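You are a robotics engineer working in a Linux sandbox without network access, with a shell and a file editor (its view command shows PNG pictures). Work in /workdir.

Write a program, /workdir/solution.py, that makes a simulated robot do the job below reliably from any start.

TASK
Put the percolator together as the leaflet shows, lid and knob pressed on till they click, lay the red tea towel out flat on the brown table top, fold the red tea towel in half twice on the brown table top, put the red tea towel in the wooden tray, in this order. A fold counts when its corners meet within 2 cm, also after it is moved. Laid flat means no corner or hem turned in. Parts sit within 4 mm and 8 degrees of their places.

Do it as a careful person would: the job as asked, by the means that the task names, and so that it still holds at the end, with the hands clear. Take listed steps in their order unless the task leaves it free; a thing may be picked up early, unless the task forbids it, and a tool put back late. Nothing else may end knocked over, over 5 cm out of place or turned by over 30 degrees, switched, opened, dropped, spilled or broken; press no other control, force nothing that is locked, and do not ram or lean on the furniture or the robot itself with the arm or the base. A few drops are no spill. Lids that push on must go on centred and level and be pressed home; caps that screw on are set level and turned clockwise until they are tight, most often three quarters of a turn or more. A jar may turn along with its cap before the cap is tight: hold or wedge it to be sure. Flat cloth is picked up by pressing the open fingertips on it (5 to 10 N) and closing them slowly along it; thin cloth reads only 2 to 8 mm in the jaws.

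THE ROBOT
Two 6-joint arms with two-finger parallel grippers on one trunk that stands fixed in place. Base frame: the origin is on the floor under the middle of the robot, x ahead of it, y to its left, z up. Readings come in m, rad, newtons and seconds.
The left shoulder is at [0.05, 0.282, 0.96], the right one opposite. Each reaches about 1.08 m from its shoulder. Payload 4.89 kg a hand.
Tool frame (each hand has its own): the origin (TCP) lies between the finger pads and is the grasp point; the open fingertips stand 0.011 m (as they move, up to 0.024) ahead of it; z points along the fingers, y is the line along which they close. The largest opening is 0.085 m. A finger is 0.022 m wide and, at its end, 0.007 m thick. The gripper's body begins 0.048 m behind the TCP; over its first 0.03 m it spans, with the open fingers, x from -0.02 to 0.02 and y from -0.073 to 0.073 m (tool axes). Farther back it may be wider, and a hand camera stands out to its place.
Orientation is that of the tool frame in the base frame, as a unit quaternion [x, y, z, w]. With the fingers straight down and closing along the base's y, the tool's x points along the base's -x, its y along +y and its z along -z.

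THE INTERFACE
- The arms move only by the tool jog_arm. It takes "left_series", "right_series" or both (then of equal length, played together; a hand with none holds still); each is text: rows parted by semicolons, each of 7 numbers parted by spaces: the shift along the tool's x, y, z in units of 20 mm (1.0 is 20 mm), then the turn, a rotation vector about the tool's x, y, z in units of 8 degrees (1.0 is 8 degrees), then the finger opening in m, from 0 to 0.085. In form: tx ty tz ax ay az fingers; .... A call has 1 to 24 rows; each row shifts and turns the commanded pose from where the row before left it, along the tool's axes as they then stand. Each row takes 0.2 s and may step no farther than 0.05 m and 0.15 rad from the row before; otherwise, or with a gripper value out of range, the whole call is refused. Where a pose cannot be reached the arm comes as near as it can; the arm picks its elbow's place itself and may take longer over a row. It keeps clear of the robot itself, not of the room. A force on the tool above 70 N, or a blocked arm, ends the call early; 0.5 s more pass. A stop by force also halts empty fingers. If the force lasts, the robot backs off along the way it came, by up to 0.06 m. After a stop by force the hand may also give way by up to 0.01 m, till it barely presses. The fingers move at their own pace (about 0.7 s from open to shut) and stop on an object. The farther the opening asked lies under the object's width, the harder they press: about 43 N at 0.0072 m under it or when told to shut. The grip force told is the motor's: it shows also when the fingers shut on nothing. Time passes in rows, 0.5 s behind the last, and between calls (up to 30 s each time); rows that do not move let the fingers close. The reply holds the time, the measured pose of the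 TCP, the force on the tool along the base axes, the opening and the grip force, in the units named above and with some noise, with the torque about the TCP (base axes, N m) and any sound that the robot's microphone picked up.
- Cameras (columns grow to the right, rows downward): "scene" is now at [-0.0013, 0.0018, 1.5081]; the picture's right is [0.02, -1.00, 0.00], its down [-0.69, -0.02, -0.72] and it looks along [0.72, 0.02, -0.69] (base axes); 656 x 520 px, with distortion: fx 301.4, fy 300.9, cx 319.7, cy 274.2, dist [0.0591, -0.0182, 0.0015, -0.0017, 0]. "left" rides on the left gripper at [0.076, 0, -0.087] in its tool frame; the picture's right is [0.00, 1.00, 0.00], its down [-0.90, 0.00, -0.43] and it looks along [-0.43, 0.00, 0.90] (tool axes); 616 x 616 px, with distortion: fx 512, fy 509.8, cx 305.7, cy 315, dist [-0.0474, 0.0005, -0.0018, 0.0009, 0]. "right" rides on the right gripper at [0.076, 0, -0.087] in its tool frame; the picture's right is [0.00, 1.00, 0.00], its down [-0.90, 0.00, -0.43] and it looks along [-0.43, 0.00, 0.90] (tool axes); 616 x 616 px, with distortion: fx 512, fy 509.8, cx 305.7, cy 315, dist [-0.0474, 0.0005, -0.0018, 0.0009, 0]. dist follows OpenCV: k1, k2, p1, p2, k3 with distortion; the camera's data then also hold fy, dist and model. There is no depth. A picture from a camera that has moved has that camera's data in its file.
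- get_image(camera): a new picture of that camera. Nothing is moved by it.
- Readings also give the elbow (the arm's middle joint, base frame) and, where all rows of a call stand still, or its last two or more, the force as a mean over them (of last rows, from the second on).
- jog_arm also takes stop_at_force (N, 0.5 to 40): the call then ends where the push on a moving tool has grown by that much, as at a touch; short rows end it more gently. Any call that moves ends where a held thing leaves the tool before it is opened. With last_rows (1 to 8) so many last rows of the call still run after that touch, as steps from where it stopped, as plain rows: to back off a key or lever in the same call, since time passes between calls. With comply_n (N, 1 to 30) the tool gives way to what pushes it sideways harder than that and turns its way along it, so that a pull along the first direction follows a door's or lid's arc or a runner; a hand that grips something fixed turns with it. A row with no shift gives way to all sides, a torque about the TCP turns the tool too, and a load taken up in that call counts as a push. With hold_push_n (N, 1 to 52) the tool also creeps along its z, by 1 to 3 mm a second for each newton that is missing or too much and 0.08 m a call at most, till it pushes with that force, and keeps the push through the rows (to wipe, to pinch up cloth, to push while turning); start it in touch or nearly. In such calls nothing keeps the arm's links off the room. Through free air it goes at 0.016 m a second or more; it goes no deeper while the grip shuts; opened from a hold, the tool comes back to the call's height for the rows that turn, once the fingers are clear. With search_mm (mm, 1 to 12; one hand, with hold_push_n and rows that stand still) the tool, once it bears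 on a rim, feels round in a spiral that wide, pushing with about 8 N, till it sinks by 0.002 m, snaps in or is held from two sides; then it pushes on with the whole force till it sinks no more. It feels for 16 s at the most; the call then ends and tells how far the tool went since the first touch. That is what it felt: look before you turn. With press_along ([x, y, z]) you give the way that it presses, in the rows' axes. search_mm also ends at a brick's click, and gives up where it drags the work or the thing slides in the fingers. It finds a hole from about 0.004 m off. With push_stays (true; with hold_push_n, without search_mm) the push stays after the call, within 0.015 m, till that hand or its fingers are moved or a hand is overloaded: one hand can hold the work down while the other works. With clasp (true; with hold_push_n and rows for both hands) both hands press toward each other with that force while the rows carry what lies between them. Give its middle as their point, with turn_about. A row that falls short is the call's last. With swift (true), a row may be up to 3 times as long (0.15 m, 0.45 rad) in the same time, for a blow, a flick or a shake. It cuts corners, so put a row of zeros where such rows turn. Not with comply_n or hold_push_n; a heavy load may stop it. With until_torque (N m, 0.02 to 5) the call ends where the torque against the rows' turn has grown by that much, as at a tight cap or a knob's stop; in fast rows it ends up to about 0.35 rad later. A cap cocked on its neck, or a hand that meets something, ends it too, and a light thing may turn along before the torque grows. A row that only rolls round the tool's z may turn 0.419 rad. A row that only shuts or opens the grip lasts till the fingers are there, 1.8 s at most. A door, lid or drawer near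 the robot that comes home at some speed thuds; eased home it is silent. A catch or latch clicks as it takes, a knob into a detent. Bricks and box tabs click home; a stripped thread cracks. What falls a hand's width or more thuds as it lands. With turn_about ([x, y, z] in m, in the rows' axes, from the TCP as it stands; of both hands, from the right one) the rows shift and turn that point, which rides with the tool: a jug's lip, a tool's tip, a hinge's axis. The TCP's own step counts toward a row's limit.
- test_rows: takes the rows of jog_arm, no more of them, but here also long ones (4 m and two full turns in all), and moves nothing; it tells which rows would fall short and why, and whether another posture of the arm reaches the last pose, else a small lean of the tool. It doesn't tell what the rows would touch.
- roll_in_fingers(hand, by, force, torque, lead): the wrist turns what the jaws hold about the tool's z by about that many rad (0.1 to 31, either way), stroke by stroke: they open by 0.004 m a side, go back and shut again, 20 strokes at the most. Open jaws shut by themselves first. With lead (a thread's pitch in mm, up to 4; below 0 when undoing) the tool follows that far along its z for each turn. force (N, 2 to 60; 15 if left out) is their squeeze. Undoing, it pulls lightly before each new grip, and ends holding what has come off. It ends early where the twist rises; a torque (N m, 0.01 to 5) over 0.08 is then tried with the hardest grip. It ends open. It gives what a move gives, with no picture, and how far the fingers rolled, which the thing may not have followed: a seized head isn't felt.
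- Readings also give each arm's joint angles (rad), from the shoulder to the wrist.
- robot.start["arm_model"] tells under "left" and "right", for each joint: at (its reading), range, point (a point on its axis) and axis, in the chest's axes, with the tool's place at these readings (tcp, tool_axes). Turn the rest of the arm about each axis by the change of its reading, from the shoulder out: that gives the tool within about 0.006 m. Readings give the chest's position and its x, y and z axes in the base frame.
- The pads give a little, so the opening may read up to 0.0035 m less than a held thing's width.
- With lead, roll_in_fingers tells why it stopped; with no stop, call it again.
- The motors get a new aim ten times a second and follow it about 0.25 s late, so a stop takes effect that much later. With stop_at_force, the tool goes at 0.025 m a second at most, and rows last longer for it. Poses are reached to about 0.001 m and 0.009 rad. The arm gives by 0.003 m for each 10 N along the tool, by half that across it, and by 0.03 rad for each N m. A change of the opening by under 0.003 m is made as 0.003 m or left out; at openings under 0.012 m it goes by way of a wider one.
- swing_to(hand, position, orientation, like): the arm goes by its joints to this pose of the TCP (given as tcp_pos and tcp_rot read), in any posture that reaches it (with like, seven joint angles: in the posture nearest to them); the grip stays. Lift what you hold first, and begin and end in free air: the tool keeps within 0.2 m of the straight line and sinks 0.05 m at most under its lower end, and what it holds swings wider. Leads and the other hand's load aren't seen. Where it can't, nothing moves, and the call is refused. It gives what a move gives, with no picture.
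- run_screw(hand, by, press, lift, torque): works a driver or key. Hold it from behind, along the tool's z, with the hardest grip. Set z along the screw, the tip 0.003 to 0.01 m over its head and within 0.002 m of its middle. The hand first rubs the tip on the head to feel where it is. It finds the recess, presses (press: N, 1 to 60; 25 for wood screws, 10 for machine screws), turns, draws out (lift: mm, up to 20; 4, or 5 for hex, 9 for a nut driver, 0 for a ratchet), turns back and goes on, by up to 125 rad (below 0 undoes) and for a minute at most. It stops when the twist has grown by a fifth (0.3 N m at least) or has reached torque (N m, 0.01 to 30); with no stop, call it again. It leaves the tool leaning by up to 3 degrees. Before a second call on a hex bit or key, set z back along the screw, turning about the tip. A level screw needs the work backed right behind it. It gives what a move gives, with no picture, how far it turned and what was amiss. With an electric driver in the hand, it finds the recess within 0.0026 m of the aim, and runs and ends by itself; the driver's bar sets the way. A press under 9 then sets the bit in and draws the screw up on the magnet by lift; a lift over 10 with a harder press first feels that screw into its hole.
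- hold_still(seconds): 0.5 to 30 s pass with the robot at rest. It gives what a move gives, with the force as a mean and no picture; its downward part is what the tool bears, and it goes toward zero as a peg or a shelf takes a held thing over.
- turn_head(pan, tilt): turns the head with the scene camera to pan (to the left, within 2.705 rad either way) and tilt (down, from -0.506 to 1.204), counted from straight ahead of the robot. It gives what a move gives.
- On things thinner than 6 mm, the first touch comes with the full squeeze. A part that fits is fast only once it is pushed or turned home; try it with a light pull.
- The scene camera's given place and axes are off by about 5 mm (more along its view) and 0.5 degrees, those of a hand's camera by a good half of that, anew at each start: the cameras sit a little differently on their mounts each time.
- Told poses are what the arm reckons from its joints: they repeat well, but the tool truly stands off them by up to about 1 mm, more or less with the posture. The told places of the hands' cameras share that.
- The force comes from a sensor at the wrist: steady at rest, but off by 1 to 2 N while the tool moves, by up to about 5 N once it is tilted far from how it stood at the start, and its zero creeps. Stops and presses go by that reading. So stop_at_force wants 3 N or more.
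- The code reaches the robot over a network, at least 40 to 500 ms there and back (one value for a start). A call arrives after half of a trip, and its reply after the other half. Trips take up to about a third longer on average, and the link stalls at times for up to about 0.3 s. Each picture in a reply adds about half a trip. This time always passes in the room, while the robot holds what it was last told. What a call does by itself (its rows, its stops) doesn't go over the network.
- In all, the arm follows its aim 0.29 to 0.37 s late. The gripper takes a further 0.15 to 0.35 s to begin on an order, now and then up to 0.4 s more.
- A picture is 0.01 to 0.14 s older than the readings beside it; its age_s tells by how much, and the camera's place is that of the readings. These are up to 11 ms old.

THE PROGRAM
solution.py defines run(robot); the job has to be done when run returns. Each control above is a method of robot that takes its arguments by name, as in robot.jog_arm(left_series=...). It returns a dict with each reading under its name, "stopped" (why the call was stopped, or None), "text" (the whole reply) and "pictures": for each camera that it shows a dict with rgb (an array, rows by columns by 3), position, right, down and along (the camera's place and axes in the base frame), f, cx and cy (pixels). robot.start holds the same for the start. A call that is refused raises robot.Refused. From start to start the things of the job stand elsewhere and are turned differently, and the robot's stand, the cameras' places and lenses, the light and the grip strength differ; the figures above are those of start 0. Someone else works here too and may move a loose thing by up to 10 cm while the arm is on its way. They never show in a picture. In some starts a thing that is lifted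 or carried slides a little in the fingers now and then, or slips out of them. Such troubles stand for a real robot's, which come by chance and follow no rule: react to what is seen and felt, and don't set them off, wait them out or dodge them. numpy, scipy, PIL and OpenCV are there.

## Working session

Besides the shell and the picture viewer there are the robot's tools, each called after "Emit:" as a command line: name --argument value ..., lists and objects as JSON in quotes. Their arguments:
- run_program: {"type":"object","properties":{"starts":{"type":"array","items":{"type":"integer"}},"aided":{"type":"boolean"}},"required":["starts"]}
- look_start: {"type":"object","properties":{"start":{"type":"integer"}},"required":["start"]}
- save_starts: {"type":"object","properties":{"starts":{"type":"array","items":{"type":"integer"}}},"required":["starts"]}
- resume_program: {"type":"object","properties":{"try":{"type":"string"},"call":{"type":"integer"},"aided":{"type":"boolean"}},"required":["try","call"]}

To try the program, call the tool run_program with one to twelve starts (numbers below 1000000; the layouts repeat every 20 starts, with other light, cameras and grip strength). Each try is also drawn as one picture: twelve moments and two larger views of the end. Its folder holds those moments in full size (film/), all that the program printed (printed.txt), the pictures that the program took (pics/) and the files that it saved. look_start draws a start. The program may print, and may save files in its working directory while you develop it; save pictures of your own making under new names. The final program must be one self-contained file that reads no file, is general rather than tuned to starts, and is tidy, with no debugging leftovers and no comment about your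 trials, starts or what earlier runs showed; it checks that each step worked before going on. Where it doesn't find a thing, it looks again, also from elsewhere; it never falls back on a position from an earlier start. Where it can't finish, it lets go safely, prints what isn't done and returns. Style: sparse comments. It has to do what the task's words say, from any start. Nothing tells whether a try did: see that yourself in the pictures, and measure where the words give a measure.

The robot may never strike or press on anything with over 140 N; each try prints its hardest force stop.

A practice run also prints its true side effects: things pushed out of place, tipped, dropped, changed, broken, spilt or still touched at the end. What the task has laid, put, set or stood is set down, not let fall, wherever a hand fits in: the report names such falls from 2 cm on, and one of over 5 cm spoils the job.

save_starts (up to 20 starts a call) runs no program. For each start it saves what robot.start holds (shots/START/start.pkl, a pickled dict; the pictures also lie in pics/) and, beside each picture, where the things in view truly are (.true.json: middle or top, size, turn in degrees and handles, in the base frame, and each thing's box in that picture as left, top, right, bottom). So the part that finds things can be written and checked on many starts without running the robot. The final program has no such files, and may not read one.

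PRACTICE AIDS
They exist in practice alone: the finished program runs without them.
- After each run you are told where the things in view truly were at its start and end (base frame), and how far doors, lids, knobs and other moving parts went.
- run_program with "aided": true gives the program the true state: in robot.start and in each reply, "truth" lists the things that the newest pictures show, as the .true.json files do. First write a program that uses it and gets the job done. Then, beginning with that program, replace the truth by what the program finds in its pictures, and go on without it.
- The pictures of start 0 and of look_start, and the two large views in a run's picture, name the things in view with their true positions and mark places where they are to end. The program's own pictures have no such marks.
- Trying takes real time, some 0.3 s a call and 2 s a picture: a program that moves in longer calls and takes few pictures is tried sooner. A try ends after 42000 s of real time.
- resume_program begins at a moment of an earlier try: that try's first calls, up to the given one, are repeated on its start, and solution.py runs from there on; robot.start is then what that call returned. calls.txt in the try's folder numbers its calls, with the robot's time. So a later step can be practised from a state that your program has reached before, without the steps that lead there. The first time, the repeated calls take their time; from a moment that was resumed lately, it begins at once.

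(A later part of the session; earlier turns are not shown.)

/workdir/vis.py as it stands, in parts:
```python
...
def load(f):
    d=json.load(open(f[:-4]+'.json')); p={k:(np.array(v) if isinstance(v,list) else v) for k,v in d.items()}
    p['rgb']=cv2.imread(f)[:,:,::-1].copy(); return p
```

```bash
cd /workdir; for r in runs/044_*; do echo "#### $r"; grep -E "DROPPED|examine|right |stood|STOP|left the tool|70 N|blocked|out of reach" $r/log.txt | cut -c1-230; done
```

```text
#### runs/044_start200
 28.1 DROPPED pump stem pot {'centre': [0.915, -0.201, 0.802], 'tilt': 0, 'foot_top_z': [0.744, 0.86]}
 39.2 examine pump stem [0.9269 0.0586 0.7729] [-0.1871 -0.9334 -0.3063] 108 0.32 {'centre': [0.915, -0.201, 0.802], 'tilt': 0, 'foot_top_z': [0.744, 0.86]}
 83.5 examine pump stem [ 0.9616 -0.4042  0.7536] [-0.511   0.019   0.8594] 31 0.55 {'centre': [0.915, -0.201, 0.802], 'tilt': 0, 'foot_top_z': [0.744, 0.86]}
113.5   !! 57 ["stopped in row 14 (right hand): the force on the tool changed by as much as was asked; the commanded pose now lies on the row's line, as far along as the tool g"]
134.8   !! 71 ["stopped in row 5 (right hand): the force on the tool changed by as much as was asked; the commanded pose now lies on the row's line, as far along as the tool go"]
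154.9 DROPPED lid table {'centre': [0.875, -0.332, 0.754], 'tilt': 0, 'foot_top_z': [0.74, 0.769]}
162.9 examine lid [ 0.8741 -0.3337  0.7417] [-0.0129 -0.036   0.9993] 2 0.79 {'centre': [0.875, -0.332, 0.754], 'tilt': 0, 'foot_top_z': [0.74, 0.769]}
181.0   !! 100 ["stopped in row 6 (right hand): the force on the tool changed by as much as was asked; the commanded pose now lies on the row's line, as far along as the tool go"]
202.7 DROPPED knob table {'centre': [0.958, -0.354, 0.753], 'tilt': 180, 'foot_top_z': [0.74, 0.766]}
211.4 examine knob [ 0.9597 -0.3556  0.7433] [-0.0444 -0.0278  0.9986] 3 0.82 {'centre': [0.958, -0.354, 0.753], 'tilt': 180, 'foot_top_z': [0.74, 0.766]}
227.0   !! 131 ["stopped in row 4 (right hand): the force on the tool changed by as much as was asked; the commanded pose now lies on the row's line, as far along as the tool go"]
236.0   !! 138 ["stopped in row 4 (right hand): the force on the tool changed by as much as was asked; the commanded pose now lies on the row's line, as far along as the tool go"]
244.9   !! 145 ["stopped in row 4 (right hand): the force on the tool changed by as much as was asked; the commanded pose now lies on the row's line, as far along as the tool go"]
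253.9   !! 152 ["stopped in row 5 (right hand): the force on the tool changed by as much as was asked; the commanded pose now lies on the row's line, as far along as the tool go"]
262.8   !! 159 ["stopped in row 4 (right hand): the force on the tool changed by as much as was asked; the commanded pose now lies on the row's line, as far along as the tool go"]
271.8   !! 166 ["stopped in row 5 (right hand): the force on the tool changed by as much as was asked; the commanded pose now lies on the row's line, as far along as the tool go"]
275.9 STOP Trouble('the knob would not go into its place')
#### runs/044_start201
 20.5 DROPPED pump stem pot {'centre': [0.888, -0.154, 0.802], 'tilt': 0, 'foot_top_z': [0.744, 0.86]}
 32.1 examine pump stem [ 1.0086 -0.4026  0.7664] [0.9104 0.0074 0.4136] 66 0.42 {'centre': [0.888, -0.154, 0.802], 'tilt': 0, 'foot_top_z': [0.744, 0.86]}
 83.5 examine pump stem [0.9726 0.105  0.7576] [-0.4472 -0.465   0.7641] 40 0.37 {'centre': [0.888, -0.154, 0.802], 'tilt': 0, 'foot_top_z': [0.744, 0.86]}
101.5 examine basket [ 0.6573 -0.0864  0.7402] [-0.0008  0.0022  1.    ] 0 0.92 {'centre': [0.658, -0.085, 0.759], 'tilt': 0, 'foot_top_z': [0.74, 0.778]}
123.9   !! 60 ["stopped in row 14 (right hand): the force on the tool changed by as much as was asked; the commanded pose now lies on the row's line, as far along as the tool g"]
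143.2 DROPPED spreader disc table {'centre': [0.889, -0.297, 0.753], 'tilt': 13, 'foot_top_z': [0.737, 0.77]}
154.9 examine spreader disc [ 0.8888 -0.2991  0.7464] [-0.1113  0.1609  0.9807] 11 0.79 {'centre': [0.889, -0.297, 0.753], 'tilt': 13, 'foot_top_z': [0.737, 0.77]}
176.1   !! 89 ["stopped in row 5 (right hand): the force on the tool changed by as much as was asked; the commanded pose now lies on the row's line, as far along as the tool go"]
193.4   !! 102 ["stopped in row 2 (right hand): the force on the tool changed by as much as was asked; the commanded pose now lies on the row's line, as far along as the tool go"]
216.6 DROPPED knob pot {'centre': [1.216, 0.0, 0.753], 'tilt': 180, 'foot_top_z': [0.74, 0.766]}
233.5 examine knob [ 0.9967 -0.1058  0.7655] [ 0.0311 -0.3661  0.9301] 22 0.1 {'centre': [1.216, 0.0, 0.753], 'tilt': 180, 'foot_top_z': [0.74, 0.766]}
243.8 examine knob [ 0.9973 -0.2409  0.7481] [ 0.5119 -0.1798  0.84  ] 33 0.17 {'centre': [1.216, 0.0, 0.753], 'tilt': 180, 'foot_top_z': [0.74, 0.766]}
254.3 examine knob [0.8536 0.0966 0.7522] [-0.5592  0.21    0.802 ] 37 0.47 {'centre': [1.216, 0.0, 0.753], 'tilt': 180, 'foot_top_z': [0.74, 0.766]}
263.4 examine knob [0.8507 0.0983 0.7543] [-0.5541  0.1801  0.8127] 36 0.42 {'centre': [1.216, 0.0, 0.753], 'tilt': 180, 'foot_top_z': [0.74, 0.766]}
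283.4 examine knob [ 1.0239 -0.1314  0.7559] [-0.5493  0.1315  0.8252] 34 0.33 {'centre': [1.216, 0.0, 0.753], 'tilt': 180, 'foot_top_z': [0.74, 0.766]}
292.6 examine knob [ 0.9092 -0.152   0.8837] [0.5642 0.0669 0.823 ] 35 0.22 {'centre': [1.216, 0.0, 0.753], 'tilt': 180, 'foot_top_z': [0.74, 0.766]}
292.6 STOP Trouble('the knob was not found')
#### runs/044_start202
 21.6 DROPPED pump stem table {'centre': [0.789, -0.313, 0.798], 'tilt': 1, 'foot_top_z': [0.74, 0.857]}
 30.3 examine pump stem [ 0.7904 -0.3125  0.7416] [-0.0016 -0.0075  1.    ] 0 0.63 {'centre': [0.789, -0.312, 0.798], 'tilt': 0, 'foot_top_z': [0.74, 0.856]}
 51.0   !! 30 ["stopped in row 3 (right hand): the force on the tool changed by as much as was asked; the commanded pose now lies on the row's line, as far along as the tool go"]
 70.7 DROPPED basket table {'centre': [0.705, -0.368, 0.764], 'tilt': 10, 'foot_top_z': [0.738, 0.789]}
 81.0 examine basket [ 0.7086 -0.3713  0.7455] [-0.1417  0.0893  0.9859] 10 0.74 {'centre': [0.705, -0.368, 0.764], 'tilt': 10, 'foot_top_z': [0.738, 0.789]}
102.5   !! 59 ["stopped in row 14 (right hand): the force on the tool changed by as much as was asked; the commanded pose now lies on the row's line, as far along as the tool g"]
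121.0   !! 72 ["stopped in row 4 (right hand): the force on the tool changed by as much as was asked; the commanded pose now lies on the row's line, as far along as the tool go"]
141.6 DROPPED lid pot {'centre': [0.858, -0.161, 0.877], 'tilt': 14, 'foot_top_z': [0.849, 0.906]}
188.2 examine lid [ 0.8611 -0.1624  0.8661] [-0.205   0.0504  0.9775] 12 0.85 {'centre': [0.858, -0.161, 0.877], 'tilt': 14, 'foot_top_z': [0.849, 0.906]}
204.8   !! 118 ["stopped in row 6 (right hand): the force on the tool changed by as much as was asked; the commanded pose now lies on the row's line, as far along as the tool go"]
226.2   !! 132 ["stopped in row 6 (right hand): the force on the tool changed by as much as was asked; the commanded pose now lies on the row's line, as far along as the tool go"]
#### runs/044_start203
 23.2   !! 15 ['right hand out of reach, approached as far as the arm can: row 8 (row 8: the arm would meet the other arm; short by 0.007 m and 0.052 rad)']
 28.4 DROPPED pump stem table {'centre': [0.798, -0.063, 0.798], 'tilt': 0, 'foot_top_z': [0.74, 0.856]}
 37.2 examine pump stem [ 0.7979 -0.0639  0.7406] [-0.0003  0.0055  1.    ] 0 0.7 {'centre': [0.798, -0.063, 0.798], 'tilt': 0, 'foot_top_z': [0.74, 0.856]}
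 56.7   !! 35 ["stopped in row 6 (right hand): the force on the tool changed by as much as was asked; the commanded pose now lies on the row's line, as far along as the tool go"]
 77.0   !! 48 ["stopped in row 14 (right hand): the force on the tool changed by as much as was asked; the commanded pose now lies on the row's line, as far along as the tool g"]
 97.5 DROPPED spreader disc table {'centre': [0.691, -0.309, 0.752], 'tilt': 11, 'foot_top_z': [0.738, 0.767]}
111.6 examine spreader disc [ 0.69   -0.3107  0.7453] [0.0184 0.1768 0.9841] 10 0.78 {'centre': [0.691, -0.309, 0.752], 'tilt': 11, 'foot_top_z': [0.738, 0.767]}
131.7   !! 79 ["stopped in row 4 (right hand): the force on the tool changed by as much as was asked; the commanded pose now lies on the row's line, as far along as the tool go"]
150.7   !! 92 ["stopped in row 2 (right hand): the force on the tool changed by as much as was asked; the commanded pose now lies on the row's line, as far along as the tool go"]
172.9 DROPPED knob table {'centre': [0.905, -0.092, 0.753], 'tilt': 180, 'foot_top_z': [0.74, 0.766]}
180.8 examine knob [ 0.9044 -0.0915  0.7433] [-0.0038 -0.0442  0.999 ] 3 0.78 {'centre': [0.905, -0.092, 0.753], 'tilt': 180, 'foot_top_z': [0.74, 0.766]}
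200.8   !! 123 ["stopped in row 5 (right hand): the force on the tool changed by as much as was asked; the commanded pose now lies on the row's line, as far along as the tool go"]
211.2   !! 131 ["stopped in row 5 (right hand): the force on the tool changed by as much as was asked; the commanded pose now lies on the row's line, as far along as the tool go"]
220.3   !! 138 ["stopped in row 5 (right hand): the force on the tool changed by as much as was asked; the commanded pose now lies on the row's line, as far along as the tool go"]
229.6   !! 145 ["stopped in row 5 (right hand): the force on the tool changed by as much as was asked; the commanded pose now lies on the row's line, as far along as the tool go"]
238.8   !! 152 ["stopped in row 5 (right hand): the force on the tool changed by as much as was asked; the commanded pose now lies on the row's line, as far along as the tool go"]
247.9   !! 159 ["stopped in row 5 (right hand): the force on the tool changed by as much as was asked; the commanded pose now lies on the row's line, as far along as the tool go"]
252.2 STOP Trouble('the knob would not go into its place')
#### runs/044_start204
 29.9 DROPPED pump stem table {'centre': [0.78, -0.184, 0.798], 'tilt': 0, 'foot_top_z': [0.74, 0.856]}
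 39.1 examine pump stem [ 0.7792 -0.1822  0.7415] [ 0.0021 -0.0082  1.    ] 0 0.73 {'centre': [0.78, -0.184, 0.798], 'tilt': 0, 'foot_top_z': [0.74, 0.856]}
 59.9   !! 36 ["stopped in row 2 (right hand): the force on the tool changed by as much as was asked; the commanded pose now lies on the row's line, as far along as the tool go"]
 81.0 DROPPED basket table {'centre': [0.848, -0.273, 0.759], 'tilt': 0, 'foot_top_z': [0.74, 0.778]}
 90.4 examine basket [ 0.8475 -0.271   0.7402] [-0.0015  0.0045  1.    ] 0 0.96 {'centre': [0.848, -0.273, 0.759], 'tilt': 0, 'foot_top_z': [0.74, 0.778]}
105.3   !! 62 ['stopped in row 7 (right hand): the held thing left the tool; the commanded pose is now the measured one']
162.4 examine basket [ 0.9338 -0.1799  0.8615] [ 0.3978 -0.2134  0.8923] 27 0.15 {'centre': [0.857, -0.268, 0.769], 'tilt': 90, 'foot_top_z': [0.729, 0.809]}
162.4 STOP Trouble('the basket was not found')
#### runs/044_start205
 22.5 DROPPED pump stem table {'centre': [0.787, -0.29, 0.798], 'tilt': 1, 'foot_top_z': [0.74, 0.857]}
 31.5 examine pump stem [ 0.7887 -0.2906  0.7425] [-0.0115  0.0027  0.9999] 1 0.75 {'centre': [0.788, -0.289, 0.798], 'tilt': 0, 'foot_top_z': [0.74, 0.856]}
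 52.6   !! 30 ["stopped in row 2 (right hand): the force on the tool changed by as much as was asked; the commanded pose now lies on the row's line, as far along as the tool go"]
 74.5   !! 43 ["stopped in row 14 (right hand): the force on the tool changed by as much as was asked; the commanded pose now lies on the row's line, as far along as the tool g"]
 94.3 DROPPED spreader disc pot {'centre': [0.893, -0.188, 0.858], 'tilt': 33, 'foot_top_z': [0.832, 0.884]}
142.5 examine spreader disc [ 0.8924 -0.1867  0.8538] [ 0.1345 -0.393   0.9097] 25 0.44 {'centre': [0.893, -0.188, 0.858], 'tilt': 33, 'foot_top_z': [0.832, 0.884]}
142.5 STOP Trouble('the spreader disc was not found')
#### runs/044_start206
 34.7 DROPPED pump stem pot {'centre': [0.787, -0.192, 0.802], 'tilt': 0, 'foot_top_z': [0.744, 0.86]}
 59.2 examine pump stem [ 0.8775 -0.1905  0.7474] [-0.2296  0.111   0.9669] 15 0.28 {'centre': [0.787, -0.192, 0.802], 'tilt': 0, 'foot_top_z': [0.744, 0.86]}
 79.1 examine pump stem [0.9044 0.1363 0.7581] [-0.5165 -0.3534  0.78  ] 39 0.31 {'centre': [0.787, -0.192, 0.802], 'tilt': 0, 'foot_top_z': [0.744, 0.86]}
 94.9 examine pump stem [0.8967 0.139  0.7605] [-0.5389 -0.3566  0.7632] 40 0.32 {'centre': [0.787, -0.192, 0.802], 'tilt': 0, 'foot_top_z': [0.744, 0.86]}
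125.3 examine pump stem [0.9569 0.0851 0.7698] [-0.5641  0.8046 -0.1856] 101 0.38 {'centre': [0.787, -0.192, 0.802], 'tilt': 0, 'foot_top_z': [0.744, 0.86]}
147.0 examine basket [ 0.8374 -0.4318  0.7404] [-0.0051 -0.0062  1.    ] 0 0.97 {'centre': [0.837, -0.432, 0.759], 'tilt': 0, 'foot_top_z': [0.74, 0.778]}
172.4   !! 74 ["stopped in row 14 (right hand): the force on the tool changed by as much as was asked; the commanded pose now lies on the row's line, as far along as the tool g"]
195.2 DROPPED spreader disc table {'centre': [0.701, -0.351, 0.753], 'tilt': 13, 'foot_top_z': [0.737, 0.769]}
207.1 examine spreader disc [ 0.7019 -0.352   0.7474] [-0.1262  0.1811  0.9753] 13 0.88 {'centre': [0.701, -0.351, 0.753], 'tilt': 13, 'foot_top_z': [0.737, 0.769]}
232.1   !! 103 ["stopped in row 5 (right hand): the force on the tool changed by as much as was asked; the commanded pose now lies on the row's line, as far along as the tool go"]
253.3   !! 115 ["stopped in row 6 (right hand): the force on the tool changed by as much as was asked; the commanded pose now lies on the row's line, as far along as the tool go"]
281.3 DROPPED knob pot {'centre': [0.826, -0.514, 0.755], 'tilt': 90, 'foot_top_z': [0.736, 0.774]}
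297.2 examine knob [ 0.8816 -0.1697  0.7573] [-0.5205 -0.0992  0.8481] 32 0.16 {'centre': [0.826, -0.514, 0.755], 'tilt': 90, 'foot_top_z': [0.736, 0.774]}
318.9 examine knob [0. 0. 0.] [0. 0. 1.] 0 0.0 {'centre': [0.826, -0.514, 0.755], 'tilt': 90, 'foot_top_z': [0.736, 0.774]}
325.8   !! 149 ['stops so far: 1, the hardest at 101 N', 'stopped in row 22 (right hand): the force on the tool passed its limit at 101 N (the readings are from after the stop); the commanded pose is now the measured o']
340.1 examine knob [ 0.8634 -0.1552  0.7615] [-0.4281 -0.3749  0.8223] 35 0.27 {'centre': [0.826, -0.514, 0.755], 'tilt': 90, 'foot_top_z': [0.736, 0.774]}
352.7 examine knob [ 0.8831 -0.1698  0.755 ] [-0.5105 -0.0859  0.8556] 31 0.21 {'centre': [0.826, -0.514, 0.755], 'tilt': 90, 'foot_top_z': [0.736, 0.774]}
373.7 examine knob [0. 0. 0.] [0. 0. 1.] 0 0.0 {'centre': [0.826, -0.514, 0.755], 'tilt': 90, 'foot_top_z': [0.736, 0.774]}
380.7   !! 173 ['stops so far: 2, the hardest at 101 N', 'stopped in row 22 (right hand): the force on the tool passed its limit at 86 N (the readings are from after the stop); the commanded pose is now the measured on']
393.5 examine knob [ 0.8676 -0.1538  0.7581] [-0.4316 -0.3292  0.8399] 33 0.21 {'centre': [0.826, -0.514, 0.755], 'tilt': 90, 'foot_top_z': [0.736, 0.774]}
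402.5   !! 182 ['stops so far: 3, the hardest at 101 N', 'stopped in row 23 (right hand): the force on the tool passed its limit at 84 N (the readings are from after the stop); the commanded pose is now the measured on']
415.6 examine knob [ 0.8039 -0.2268  0.7501] [-0.4135 -0.0569  0.9087] 25 0.27 {'centre': [0.826, -0.514, 0.755], 'tilt': 90, 'foot_top_z': [0.736, 0.774]}
415.6 STOP Trouble('the knob is not in its place')
#### runs/044_start207
 23.8 DROPPED pump stem table {'centre': [0.795, -0.4, 0.799], 'tilt': 1, 'foot_top_z': [0.741, 0.858]}
 33.8 examine pump stem [ 0.7938 -0.4001  0.7441] [-0.0004 -0.008   1.    ] 0 0.69 {'centre': [0.794, -0.4, 0.798], 'tilt': 0, 'foot_top_z': [0.74, 0.856]}
 54.5   !! 28 ["stopped in row 6 (right hand): the force on the tool changed by as much as was asked; the commanded pose now lies on the row's line, as far along as the tool go"]
 77.8   !! 41 ["stopped in row 14 (right hand): the force on the tool changed by as much as was asked; the commanded pose now lies on the row's line, as far along as the tool g"]
100.5   !! 54 ["stopped in row 5 (right hand): the force on the tool changed by as much as was asked; the commanded pose now lies on the row's line, as far along as the tool go"]
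123.2 DROPPED lid pot {'centre': [0.896, -0.171, 0.877], 'tilt': 12, 'foot_top_z': [0.852, 0.903]}
175.0 examine lid [ 0.8975 -0.1733  0.8658] [-0.1195  0.1544  0.9808] 11 0.88 {'centre': [0.896, -0.171, 0.877], 'tilt': 12, 'foot_top_z': [0.852, 0.903]}
195.1   !! 101 ["stopped in row 2 (right hand): the force on the tool changed by as much as was asked; the commanded pose now lies on the row's line, as far along as the tool go"]
222.7 DROPPED knob pot {'centre': [0.958, -0.312, 0.755], 'tilt': 90, 'foot_top_z': [0.74, 0.77]}
234.9 examine knob [ 0.9626 -0.3119  0.745 ] [-0.2958  0.0581  0.9535] 18 0.56 {'centre': [0.958, -0.312, 0.755], 'tilt': 90, 'foot_top_z': [0.74, 0.77]}
254.4 examine knob [ 0.9895 -0.1234  0.752 ] [-0.5177 -0.1457  0.8431] 33 0.16 {'centre': [0.958, -0.312, 0.755], 'tilt': 90, 'foot_top_z': [0.74, 0.77]}
267.2 examine knob [ 0.9888 -0.2414  0.7519] [-0.4441  0.144   0.8843] 28 0.4 {'centre': [0.958, -0.312, 0.755], 'tilt': 90, 'foot_top_z': [0.74, 0.77]}
297.6 examine knob [ 0.9631 -0.3122  0.745 ] [-0.317   0.067   0.9461] 19 0.41 {'centre': [0.958, -0.312, 0.755], 'tilt': 90, 'foot_top_z': [0.74, 0.77]}
311.1 examine knob [ 0.9633 -0.3124  0.745 ] [-0.3214  0.0755  0.9439] 19 0.44 {'centre': [0.958, -0.312, 0.755], 'tilt': 90, 'foot_top_z': [0.74, 0.77]}
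323.5 examine knob [ 0.9025 -0.1636  0.8837] [-0.4066 -0.1773  0.8963] 26 0.28 {'centre': [0.958, -0.312, 0.755], 'tilt': 90, 'foot_top_z': [0.74, 0.77]}
323.5 STOP Trouble('the knob was not found')
#### runs/044_start208
 22.0 DROPPED pump stem table {'centre': [0.714, -0.253, 0.798], 'tilt': 1, 'foot_top_z': [0.74, 0.857]}
 31.1 examine pump stem [ 0.7145 -0.2534  0.7438] [ 0.0026 -0.0005  1.    ] 0 0.73 {'centre': [0.714, -0.254, 0.798], 'tilt': 0, 'foot_top_z': [0.74, 0.856]}
 52.0   !! 29 ["stopped in row 2 (right hand): the force on the tool changed by as much as was asked; the commanded pose now lies on the row's line, as far along as the tool go"]
 72.0 DROPPED basket pot {'centre': [0.867, -0.238, 0.871], 'tilt': 34, 'foot_top_z': [0.833, 0.909]}
128.3 examine basket [ 0.8624 -0.2461  0.8565] [0.2633 0.488  0.8322] 34 0.81 {'centre': [0.867, -0.238, 0.871], 'tilt': 34, 'foot_top_z': [0.833, 0.909]}
151.9   !! 76 ["stopped in row 14 (right hand): the force on the tool changed by as much as was asked; the commanded pose now lies on the row's line, as far along as the tool g"]
172.1   !! 89 ["stopped in row 4 (right hand): the force on the tool changed by as much as was asked; the commanded pose now lies on the row's line, as far along as the tool go"]
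188.6   !! 98 ['stopped in row 20 (right hand): the held thing left the tool; the commanded pose is now the measured one']
194.2 DROPPED lid table {'centre': [0.857, -0.147, 0.754], 'tilt': 0, 'foot_top_z': [0.74, 0.769]}
204.0 examine lid [ 0.857  -0.1459  0.7421] [-0.0265 -0.0129  0.9996] 2 0.93 {'centre': [0.857, -0.147, 0.754], 'tilt': 0, 'foot_top_z': [0.74, 0.769]}
239.8   !! 130 ["stopped in row 6 (right hand): the force on the tool changed by as much as was asked; the commanded pose now lies on the row's line, as far along as the tool go"]
259.5 examine knob [ 0.9009 -0.0773  0.7412] [-0.0231 -0.0434  0.9988] 3 0.83 {'centre': [0.9, -0.079, 0.753], 'tilt': 0, 'foot_top_z': [0.74, 0.766]}
280.0   !! 155 ["stopped in row 3 (right hand): the force on the tool changed by as much as was asked; the commanded pose now lies on the row's line, as far along as the tool go"]
#### runs/044_start209
 25.8 DROPPED pump stem table {'centre': [0.676, -0.382, 0.798], 'tilt': 1, 'foot_top_z': [0.74, 0.857]}
 34.8 examine pump stem [ 0.6761 -0.3827  0.7417] [-0.0099  0.003   0.9999] 1 0.7 {'centre': [0.676, -0.382, 0.798], 'tilt': 0, 'foot_top_z': [0.74, 0.856]}
 56.6   !! 32 ["stopped in row 2 (right hand): the force on the tool changed by as much as was asked; the commanded pose now lies on the row's line, as far along as the tool go"]
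 77.5 DROPPED basket table {'centre': [0.854, -0.35, 0.759], 'tilt': 0, 'foot_top_z': [0.74, 0.778]}
 86.5 examine basket [ 0.8542 -0.3502  0.7405] [-0.0178 -0.0016  0.9998] 1 0.98 {'centre': [0.854, -0.35, 0.759], 'tilt': 0, 'foot_top_z': [0.74, 0.778]}
111.7   !! 62 ["stopped in row 14 (right hand): the force on the tool changed by as much as was asked; the commanded pose now lies on the row's line, as far along as the tool g"]
132.1   !! 75 ["stopped in row 5 (right hand): the force on the tool changed by as much as was asked; the commanded pose now lies on the row's line, as far along as the tool go"]
154.0 DROPPED lid table {'centre': [0.756, -0.103, 0.754], 'tilt': 0, 'foot_top_z': [0.74, 0.769]}
167.4 examine lid [ 0.7552 -0.1025  0.7418] [-0.0237 -0.0301  0.9993] 2 0.81 {'centre': [0.756, -0.103, 0.754], 'tilt': 0, 'foot_top_z': [0.74, 0.769]}
189.6   !! 107 ["stopped in row 2 (right hand): the force on the tool changed by as much as was asked; the commanded pose now lies on the row's line, as far along as the tool go"]
209.8 examine knob [ 0.7341 -0.0375  0.7412] [-0.0184  0.046   0.9988] 3 0.83 {'centre': [0.734, -0.036, 0.753], 'tilt': 0, 'foot_top_z': [0.74, 0.766]}
229.8   !! 132 ["stopped in row 3 (right hand): the force on the tool changed by as much as was asked; the commanded pose now lies on the row's line, as far along as the tool go"]
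#### runs/044_start210
 21.9 DROPPED pump stem table {'centre': [0.818, -0.074, 0.798], 'tilt': 0, 'foot_top_z': [0.74, 0.856]}
 30.5 examine pump stem [ 0.8209 -0.0747  0.7403] [-0.0036  0.0015  1.    ] 0 0.6 {'centre': [0.818, -0.075, 0.798], 'tilt': 0, 'foot_top_z': [0.74, 0.856]}
 50.9   !! 30 ["stopped in row 2 (right hand): the force on the tool changed by as much as was asked; the commanded pose now lies on the row's line, as far along as the tool go"]
 71.5   !! 43 ["stopped in row 14 (right hand): the force on the tool changed by as much as was asked; the commanded pose now lies on the row's line, as far along as the tool g"]
 91.4 DROPPED spreader disc pot {'centre': [0.901, -0.199, 0.859], 'tilt': 33, 'foot_top_z': [0.832, 0.885]}
138.7 examine spreader disc [ 0.8958 -0.201   0.8567] [0.4752 0.2007 0.8567] 31 0.33 {'centre': [0.901, -0.199, 0.859], 'tilt': 33, 'foot_top_z': [0.832, 0.885]}
138.7 STOP Trouble('the spreader disc was not found')
#### runs/044_start211
 32.5 examine pump stem [ 0.9091 -0.4544  0.7441] [0.0191 0.0043 0.9998] 1 0.64 {'centre': [0.909, -0.452, 0.798], 'tilt': 0, 'foot_top_z': [0.74, 0.856]}
 54.8 DROPPED pump stem pot {'centre': [0.921, -0.177, 0.802], 'tilt': 0, 'foot_top_z': [0.744, 0.86]}
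 84.1 examine pump stem [ 0.9993 -0.29    0.7654] [0.8447 0.0344 0.5341] 58 0.36 {'centre': [0.921, -0.177, 0.802], 'tilt': 0, 'foot_top_z': [0.744, 0.86]}
 98.7 examine pump stem [0.8443 0.1137 0.7652] [-0.4727 -0.2188  0.8536] 31 0.44 {'centre': [0.921, -0.177, 0.802], 'tilt': 0, 'foot_top_z': [0.744, 0.86]}
148.6   !! 69 ["stopped in row 14 (right hand): the force on the tool changed by as much as was asked; the commanded pose now lies on the row's line, as far along as the tool g"]
169.8 DROPPED spreader disc table {'centre': [0.736, -0.279, 0.752], 'tilt': 11, 'foot_top_z': [0.738, 0.766]}
180.5 examine spreader disc [ 0.7357 -0.2825  0.7469] [0.1178 0.1988 0.9729] 13 0.65 {'centre': [0.736, -0.279, 0.752], 'tilt': 11, 'foot_top_z': [0.738, 0.766]}
201.7   !! 98 ["stopped in row 5 (right hand): the force on the tool changed by as much as was asked; the commanded pose now lies on the row's line, as far along as the tool go"]
223.8 DROPPED lid pot {'centre': [0.92, -0.179, 0.877], 'tilt': 6, 'foot_top_z': [0.857, 0.897]}
272.8 examine lid [ 0.9206 -0.1826  0.863 ] [0.0377 0.0947 0.9948] 6 0.64 {'centre': [0.92, -0.179, 0.877], 'tilt': 6, 'foot_top_z': [0.857, 0.897]}
289.8   !! 145 ["stopped in row 2 (right hand): the force on the tool changed by as much as was asked; the commanded pose now lies on the row's line, as far along as the tool go"]
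313.7   !! 160 ["stopped in row 6 (right hand): the force on the tool changed by as much as was asked; the commanded pose now lies on the row's line, as far along as the tool go"]
```

```bash
cd /workdir; sed -n '/DROPPED knob/,$p' runs/044_start206/log.txt | grep -v " pic " | cut -c1-170 | head -40; grep -h "leaflet" shots/{6,7,8}/pics/*.true.json | head -3 | cut -c1-100; python3 - <<'E'
import json,glob
for i in range(20):
    for f in glob.glob('/workdir/shots/%d/pics/*.true.json'%i):
        d=json.load(open(f)); d=d if isinstance(d,list) else d['things']
        for t in d:
            if 'leaflet' in t['name']: print(i,t)
E
for s in 200 204 205 206 207 210; do echo $s; grep -B3 -E "examine (knob|basket|spreader)" runs/044_start$s/log.txt | grep pic | awk '{printf "%s ",$3}'; echo; done; grep -A3 "left the tool" runs/044_start204/log.txt | cut -c1-150
```

```text
281.3 DROPPED knob pot {'centre': [0.826, -0.514, 0.755], 'tilt': 90, 'foot_top_z': [0.736, 0.774]}
286.0 locate knob None [0.9225 0.1878 0.74  ] 0.61
286.0 fallen? [0.9598 0.0908 0.7467] [-0.4283  0.133   0.8938] 0.36
291.4 locate knob None [ 0.8704 -0.1397  0.7399] 0.66
297.2 examine knob [ 0.8816 -0.1697  0.7573] [-0.5205 -0.0992  0.8481] 32 0.16 {'centre': [0.826, -0.514, 0.755], 'tilt': 90, 'foot_top_z': [0.736, 0.774]}
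305.9 locate knob 0.02 [0. 0. 0.] 0.0
313.2 locate knob None [ 0.8025 -0.2198  0.74  ] 0.67
318.9 examine knob [0. 0. 0.] [0. 0. 1.] 0 0.0 {'centre': [0.826, -0.514, 0.755], 'tilt': 90, 'foot_top_z': [0.736, 0.774]}
325.8   !! 149 ['stops so far: 1, the hardest at 101 N', 'stopped in row 22 (right hand): the force on the tool passed its limit at 101 N (the readings are from after the
325.8 locate knob 0.02 [0. 0. 0.] 0.0
328.1   !! 151 ['stops so far: 1, the hardest at 101 N']
333.1   !! 152 ['stops so far: 1, the hardest at 101 N']
333.1 locate knob None [ 1.0016 -0.4017  0.74  ] 0.5
333.1 fallen? [ 0.8443 -0.1766  0.7475] [-0.4271 -0.1895  0.8841] 0.67
337.6   !! 154 ['stops so far: 1, the hardest at 101 N']
340.1   !! 156 ['stops so far: 1, the hardest at 101 N']
340.1 examine knob [ 0.8634 -0.1552  0.7615] [-0.4281 -0.3749  0.8223] 35 0.27 {'centre': [0.826, -0.514, 0.755], 'tilt': 90, 'foot_top_z': [0.736, 0.774]}
346.9   !! 158 ['stops so far: 1, the hardest at 101 N']
346.9 locate knob None [ 0.8732 -0.1398  0.74  ] 0.65
350.1   !! 160 ['stops so far: 1, the hardest at 101 N']
352.7   !! 162 ['stops so far: 1, the hardest at 101 N']
352.7 examine knob [ 0.8831 -0.1698  0.755 ] [-0.5105 -0.0859  0.8556] 31 0.21 {'centre': [0.826, -0.514, 0.755], 'tilt': 90, 'foot_top_z': [0.736, 0.774]}
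360.9   !! 164 ['stops so far: 1, the hardest at 101 N']
360.9 locate knob 0.02 [0. 0. 0.] 0.0
363.7   !! 166 ['stops so far: 1, the hardest at 101 N']
367.9   !! 167 ['stops so far: 1, the hardest at 101 N']
367.9 locate knob None [ 0.8061 -0.2226  0.74  ] 0.67
371.1   !! 169 ['stops so far: 1, the hardest at 101 N']
373.7   !! 171 ['stops so far: 1, the hardest at 101 N']
373.7 examine knob [0. 0. 0.] [0. 0. 1.] 0 0.0 {'centre': [0.826, -0.514, 0.755], 'tilt': 90, 'foot_top_z': [0.736, 0.774]}
380.7   !! 173 ['stops so far: 2, the hardest at 101 N', 'stopped in row 22 (right hand): the force on the tool passed its limit at 86 N (the readings are from after the 
380.7 locate knob 0.02 [0. 0. 0.] 0.0
383.0   !! 175 ['stops so far: 2, the hardest at 101 N']
388.1   !! 176 ['stops so far: 2, the hardest at 101 N']
388.1 locate knob None [ 0.8376 -0.1785  0.74  ] 0.72
390.9   !! 178 ['stops so far: 2, the hardest at 101 N']
393.5   !! 180 ['stops so far: 2, the hardest at 101 N']
393.5 examine knob [ 0.8676 -0.1538  0.7581] [-0.4316 -0.3292  0.8399] 33 0.21 {'centre': [0.826, -0.514, 0.755], 'tilt': 90, 'foot_top_z': [0.736, 0.774]}
402.5   !! 182 ['stops so far: 3, the hardest at 101 N', 'stopped in row 23 (right hand): the force on the tool passed its limit at 84 N (the readings are from after the 
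402.5 locate knob 0.02 [0. 0. 0.] 0.0
200
121 123 
204
54 56 85 87 
205
79 81 
206
62 64 92 94 137 139 146 148 155 157 161 163 170 172 179 181 188 190 
207
123 125 131 133 137 139 149 151 155 157 161 163 
210
79 81 
105.3   !! 62 ['stopped in row 7 (right hand): the held thing left the tool; the commanded pose is now the measured one']
109.7   pic 65 right
109.7 locate basket None [ 0.7812 -0.0684  0.74  ] 0.32
109.7 fallen? [ 0.7897 -0.1016  0.7594] [-0.348   0.4019  0.847 ] 0.21
```

```bash
cd /workdir && ls && wc -l src/*.py
```

```text
big.py
dev
fake.py
flow.sh
full.sh
last.sh
lg.sh
lib.py
mk.sh
mont.py
pics
pics.py
res.py
runs
shots
sl.sh
solution.py
src
src_old10
src_old11
src_old12
src_old13
src_old14
src_old5
src_old7
src_old8
src_old9
start0
sv.py
t1.py
t10.py
t11.py
t12.py
t13.py
t14.py
t15.py
t16.py
t17.py
t18.py
t19.py
t2.py
t20.py
t21.py
t22.py
t23.py
t24.py
t25.py
t26.py
t27.py
t28.py
t29.py
t3.py
t30.py
t31.py
t32.py
t33.py
t34.py
t35.py
t4.py
t40.py
t41.py
t42.py
t5.py
t6.py
t7.py
t8.py
t9.py
tp.py
truthlib.py
v
vis.py
  102 src/a_geo.py
  131 src/b_eye.py
  132 src/c_parts.py
  135 src/d_rig.py
  400 src/e_pot.py
  301 src/f_cloth.py
  264 src/g_towel.py
  371 src/h_job.py
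   24 src/z_run.py
 1860 total
```

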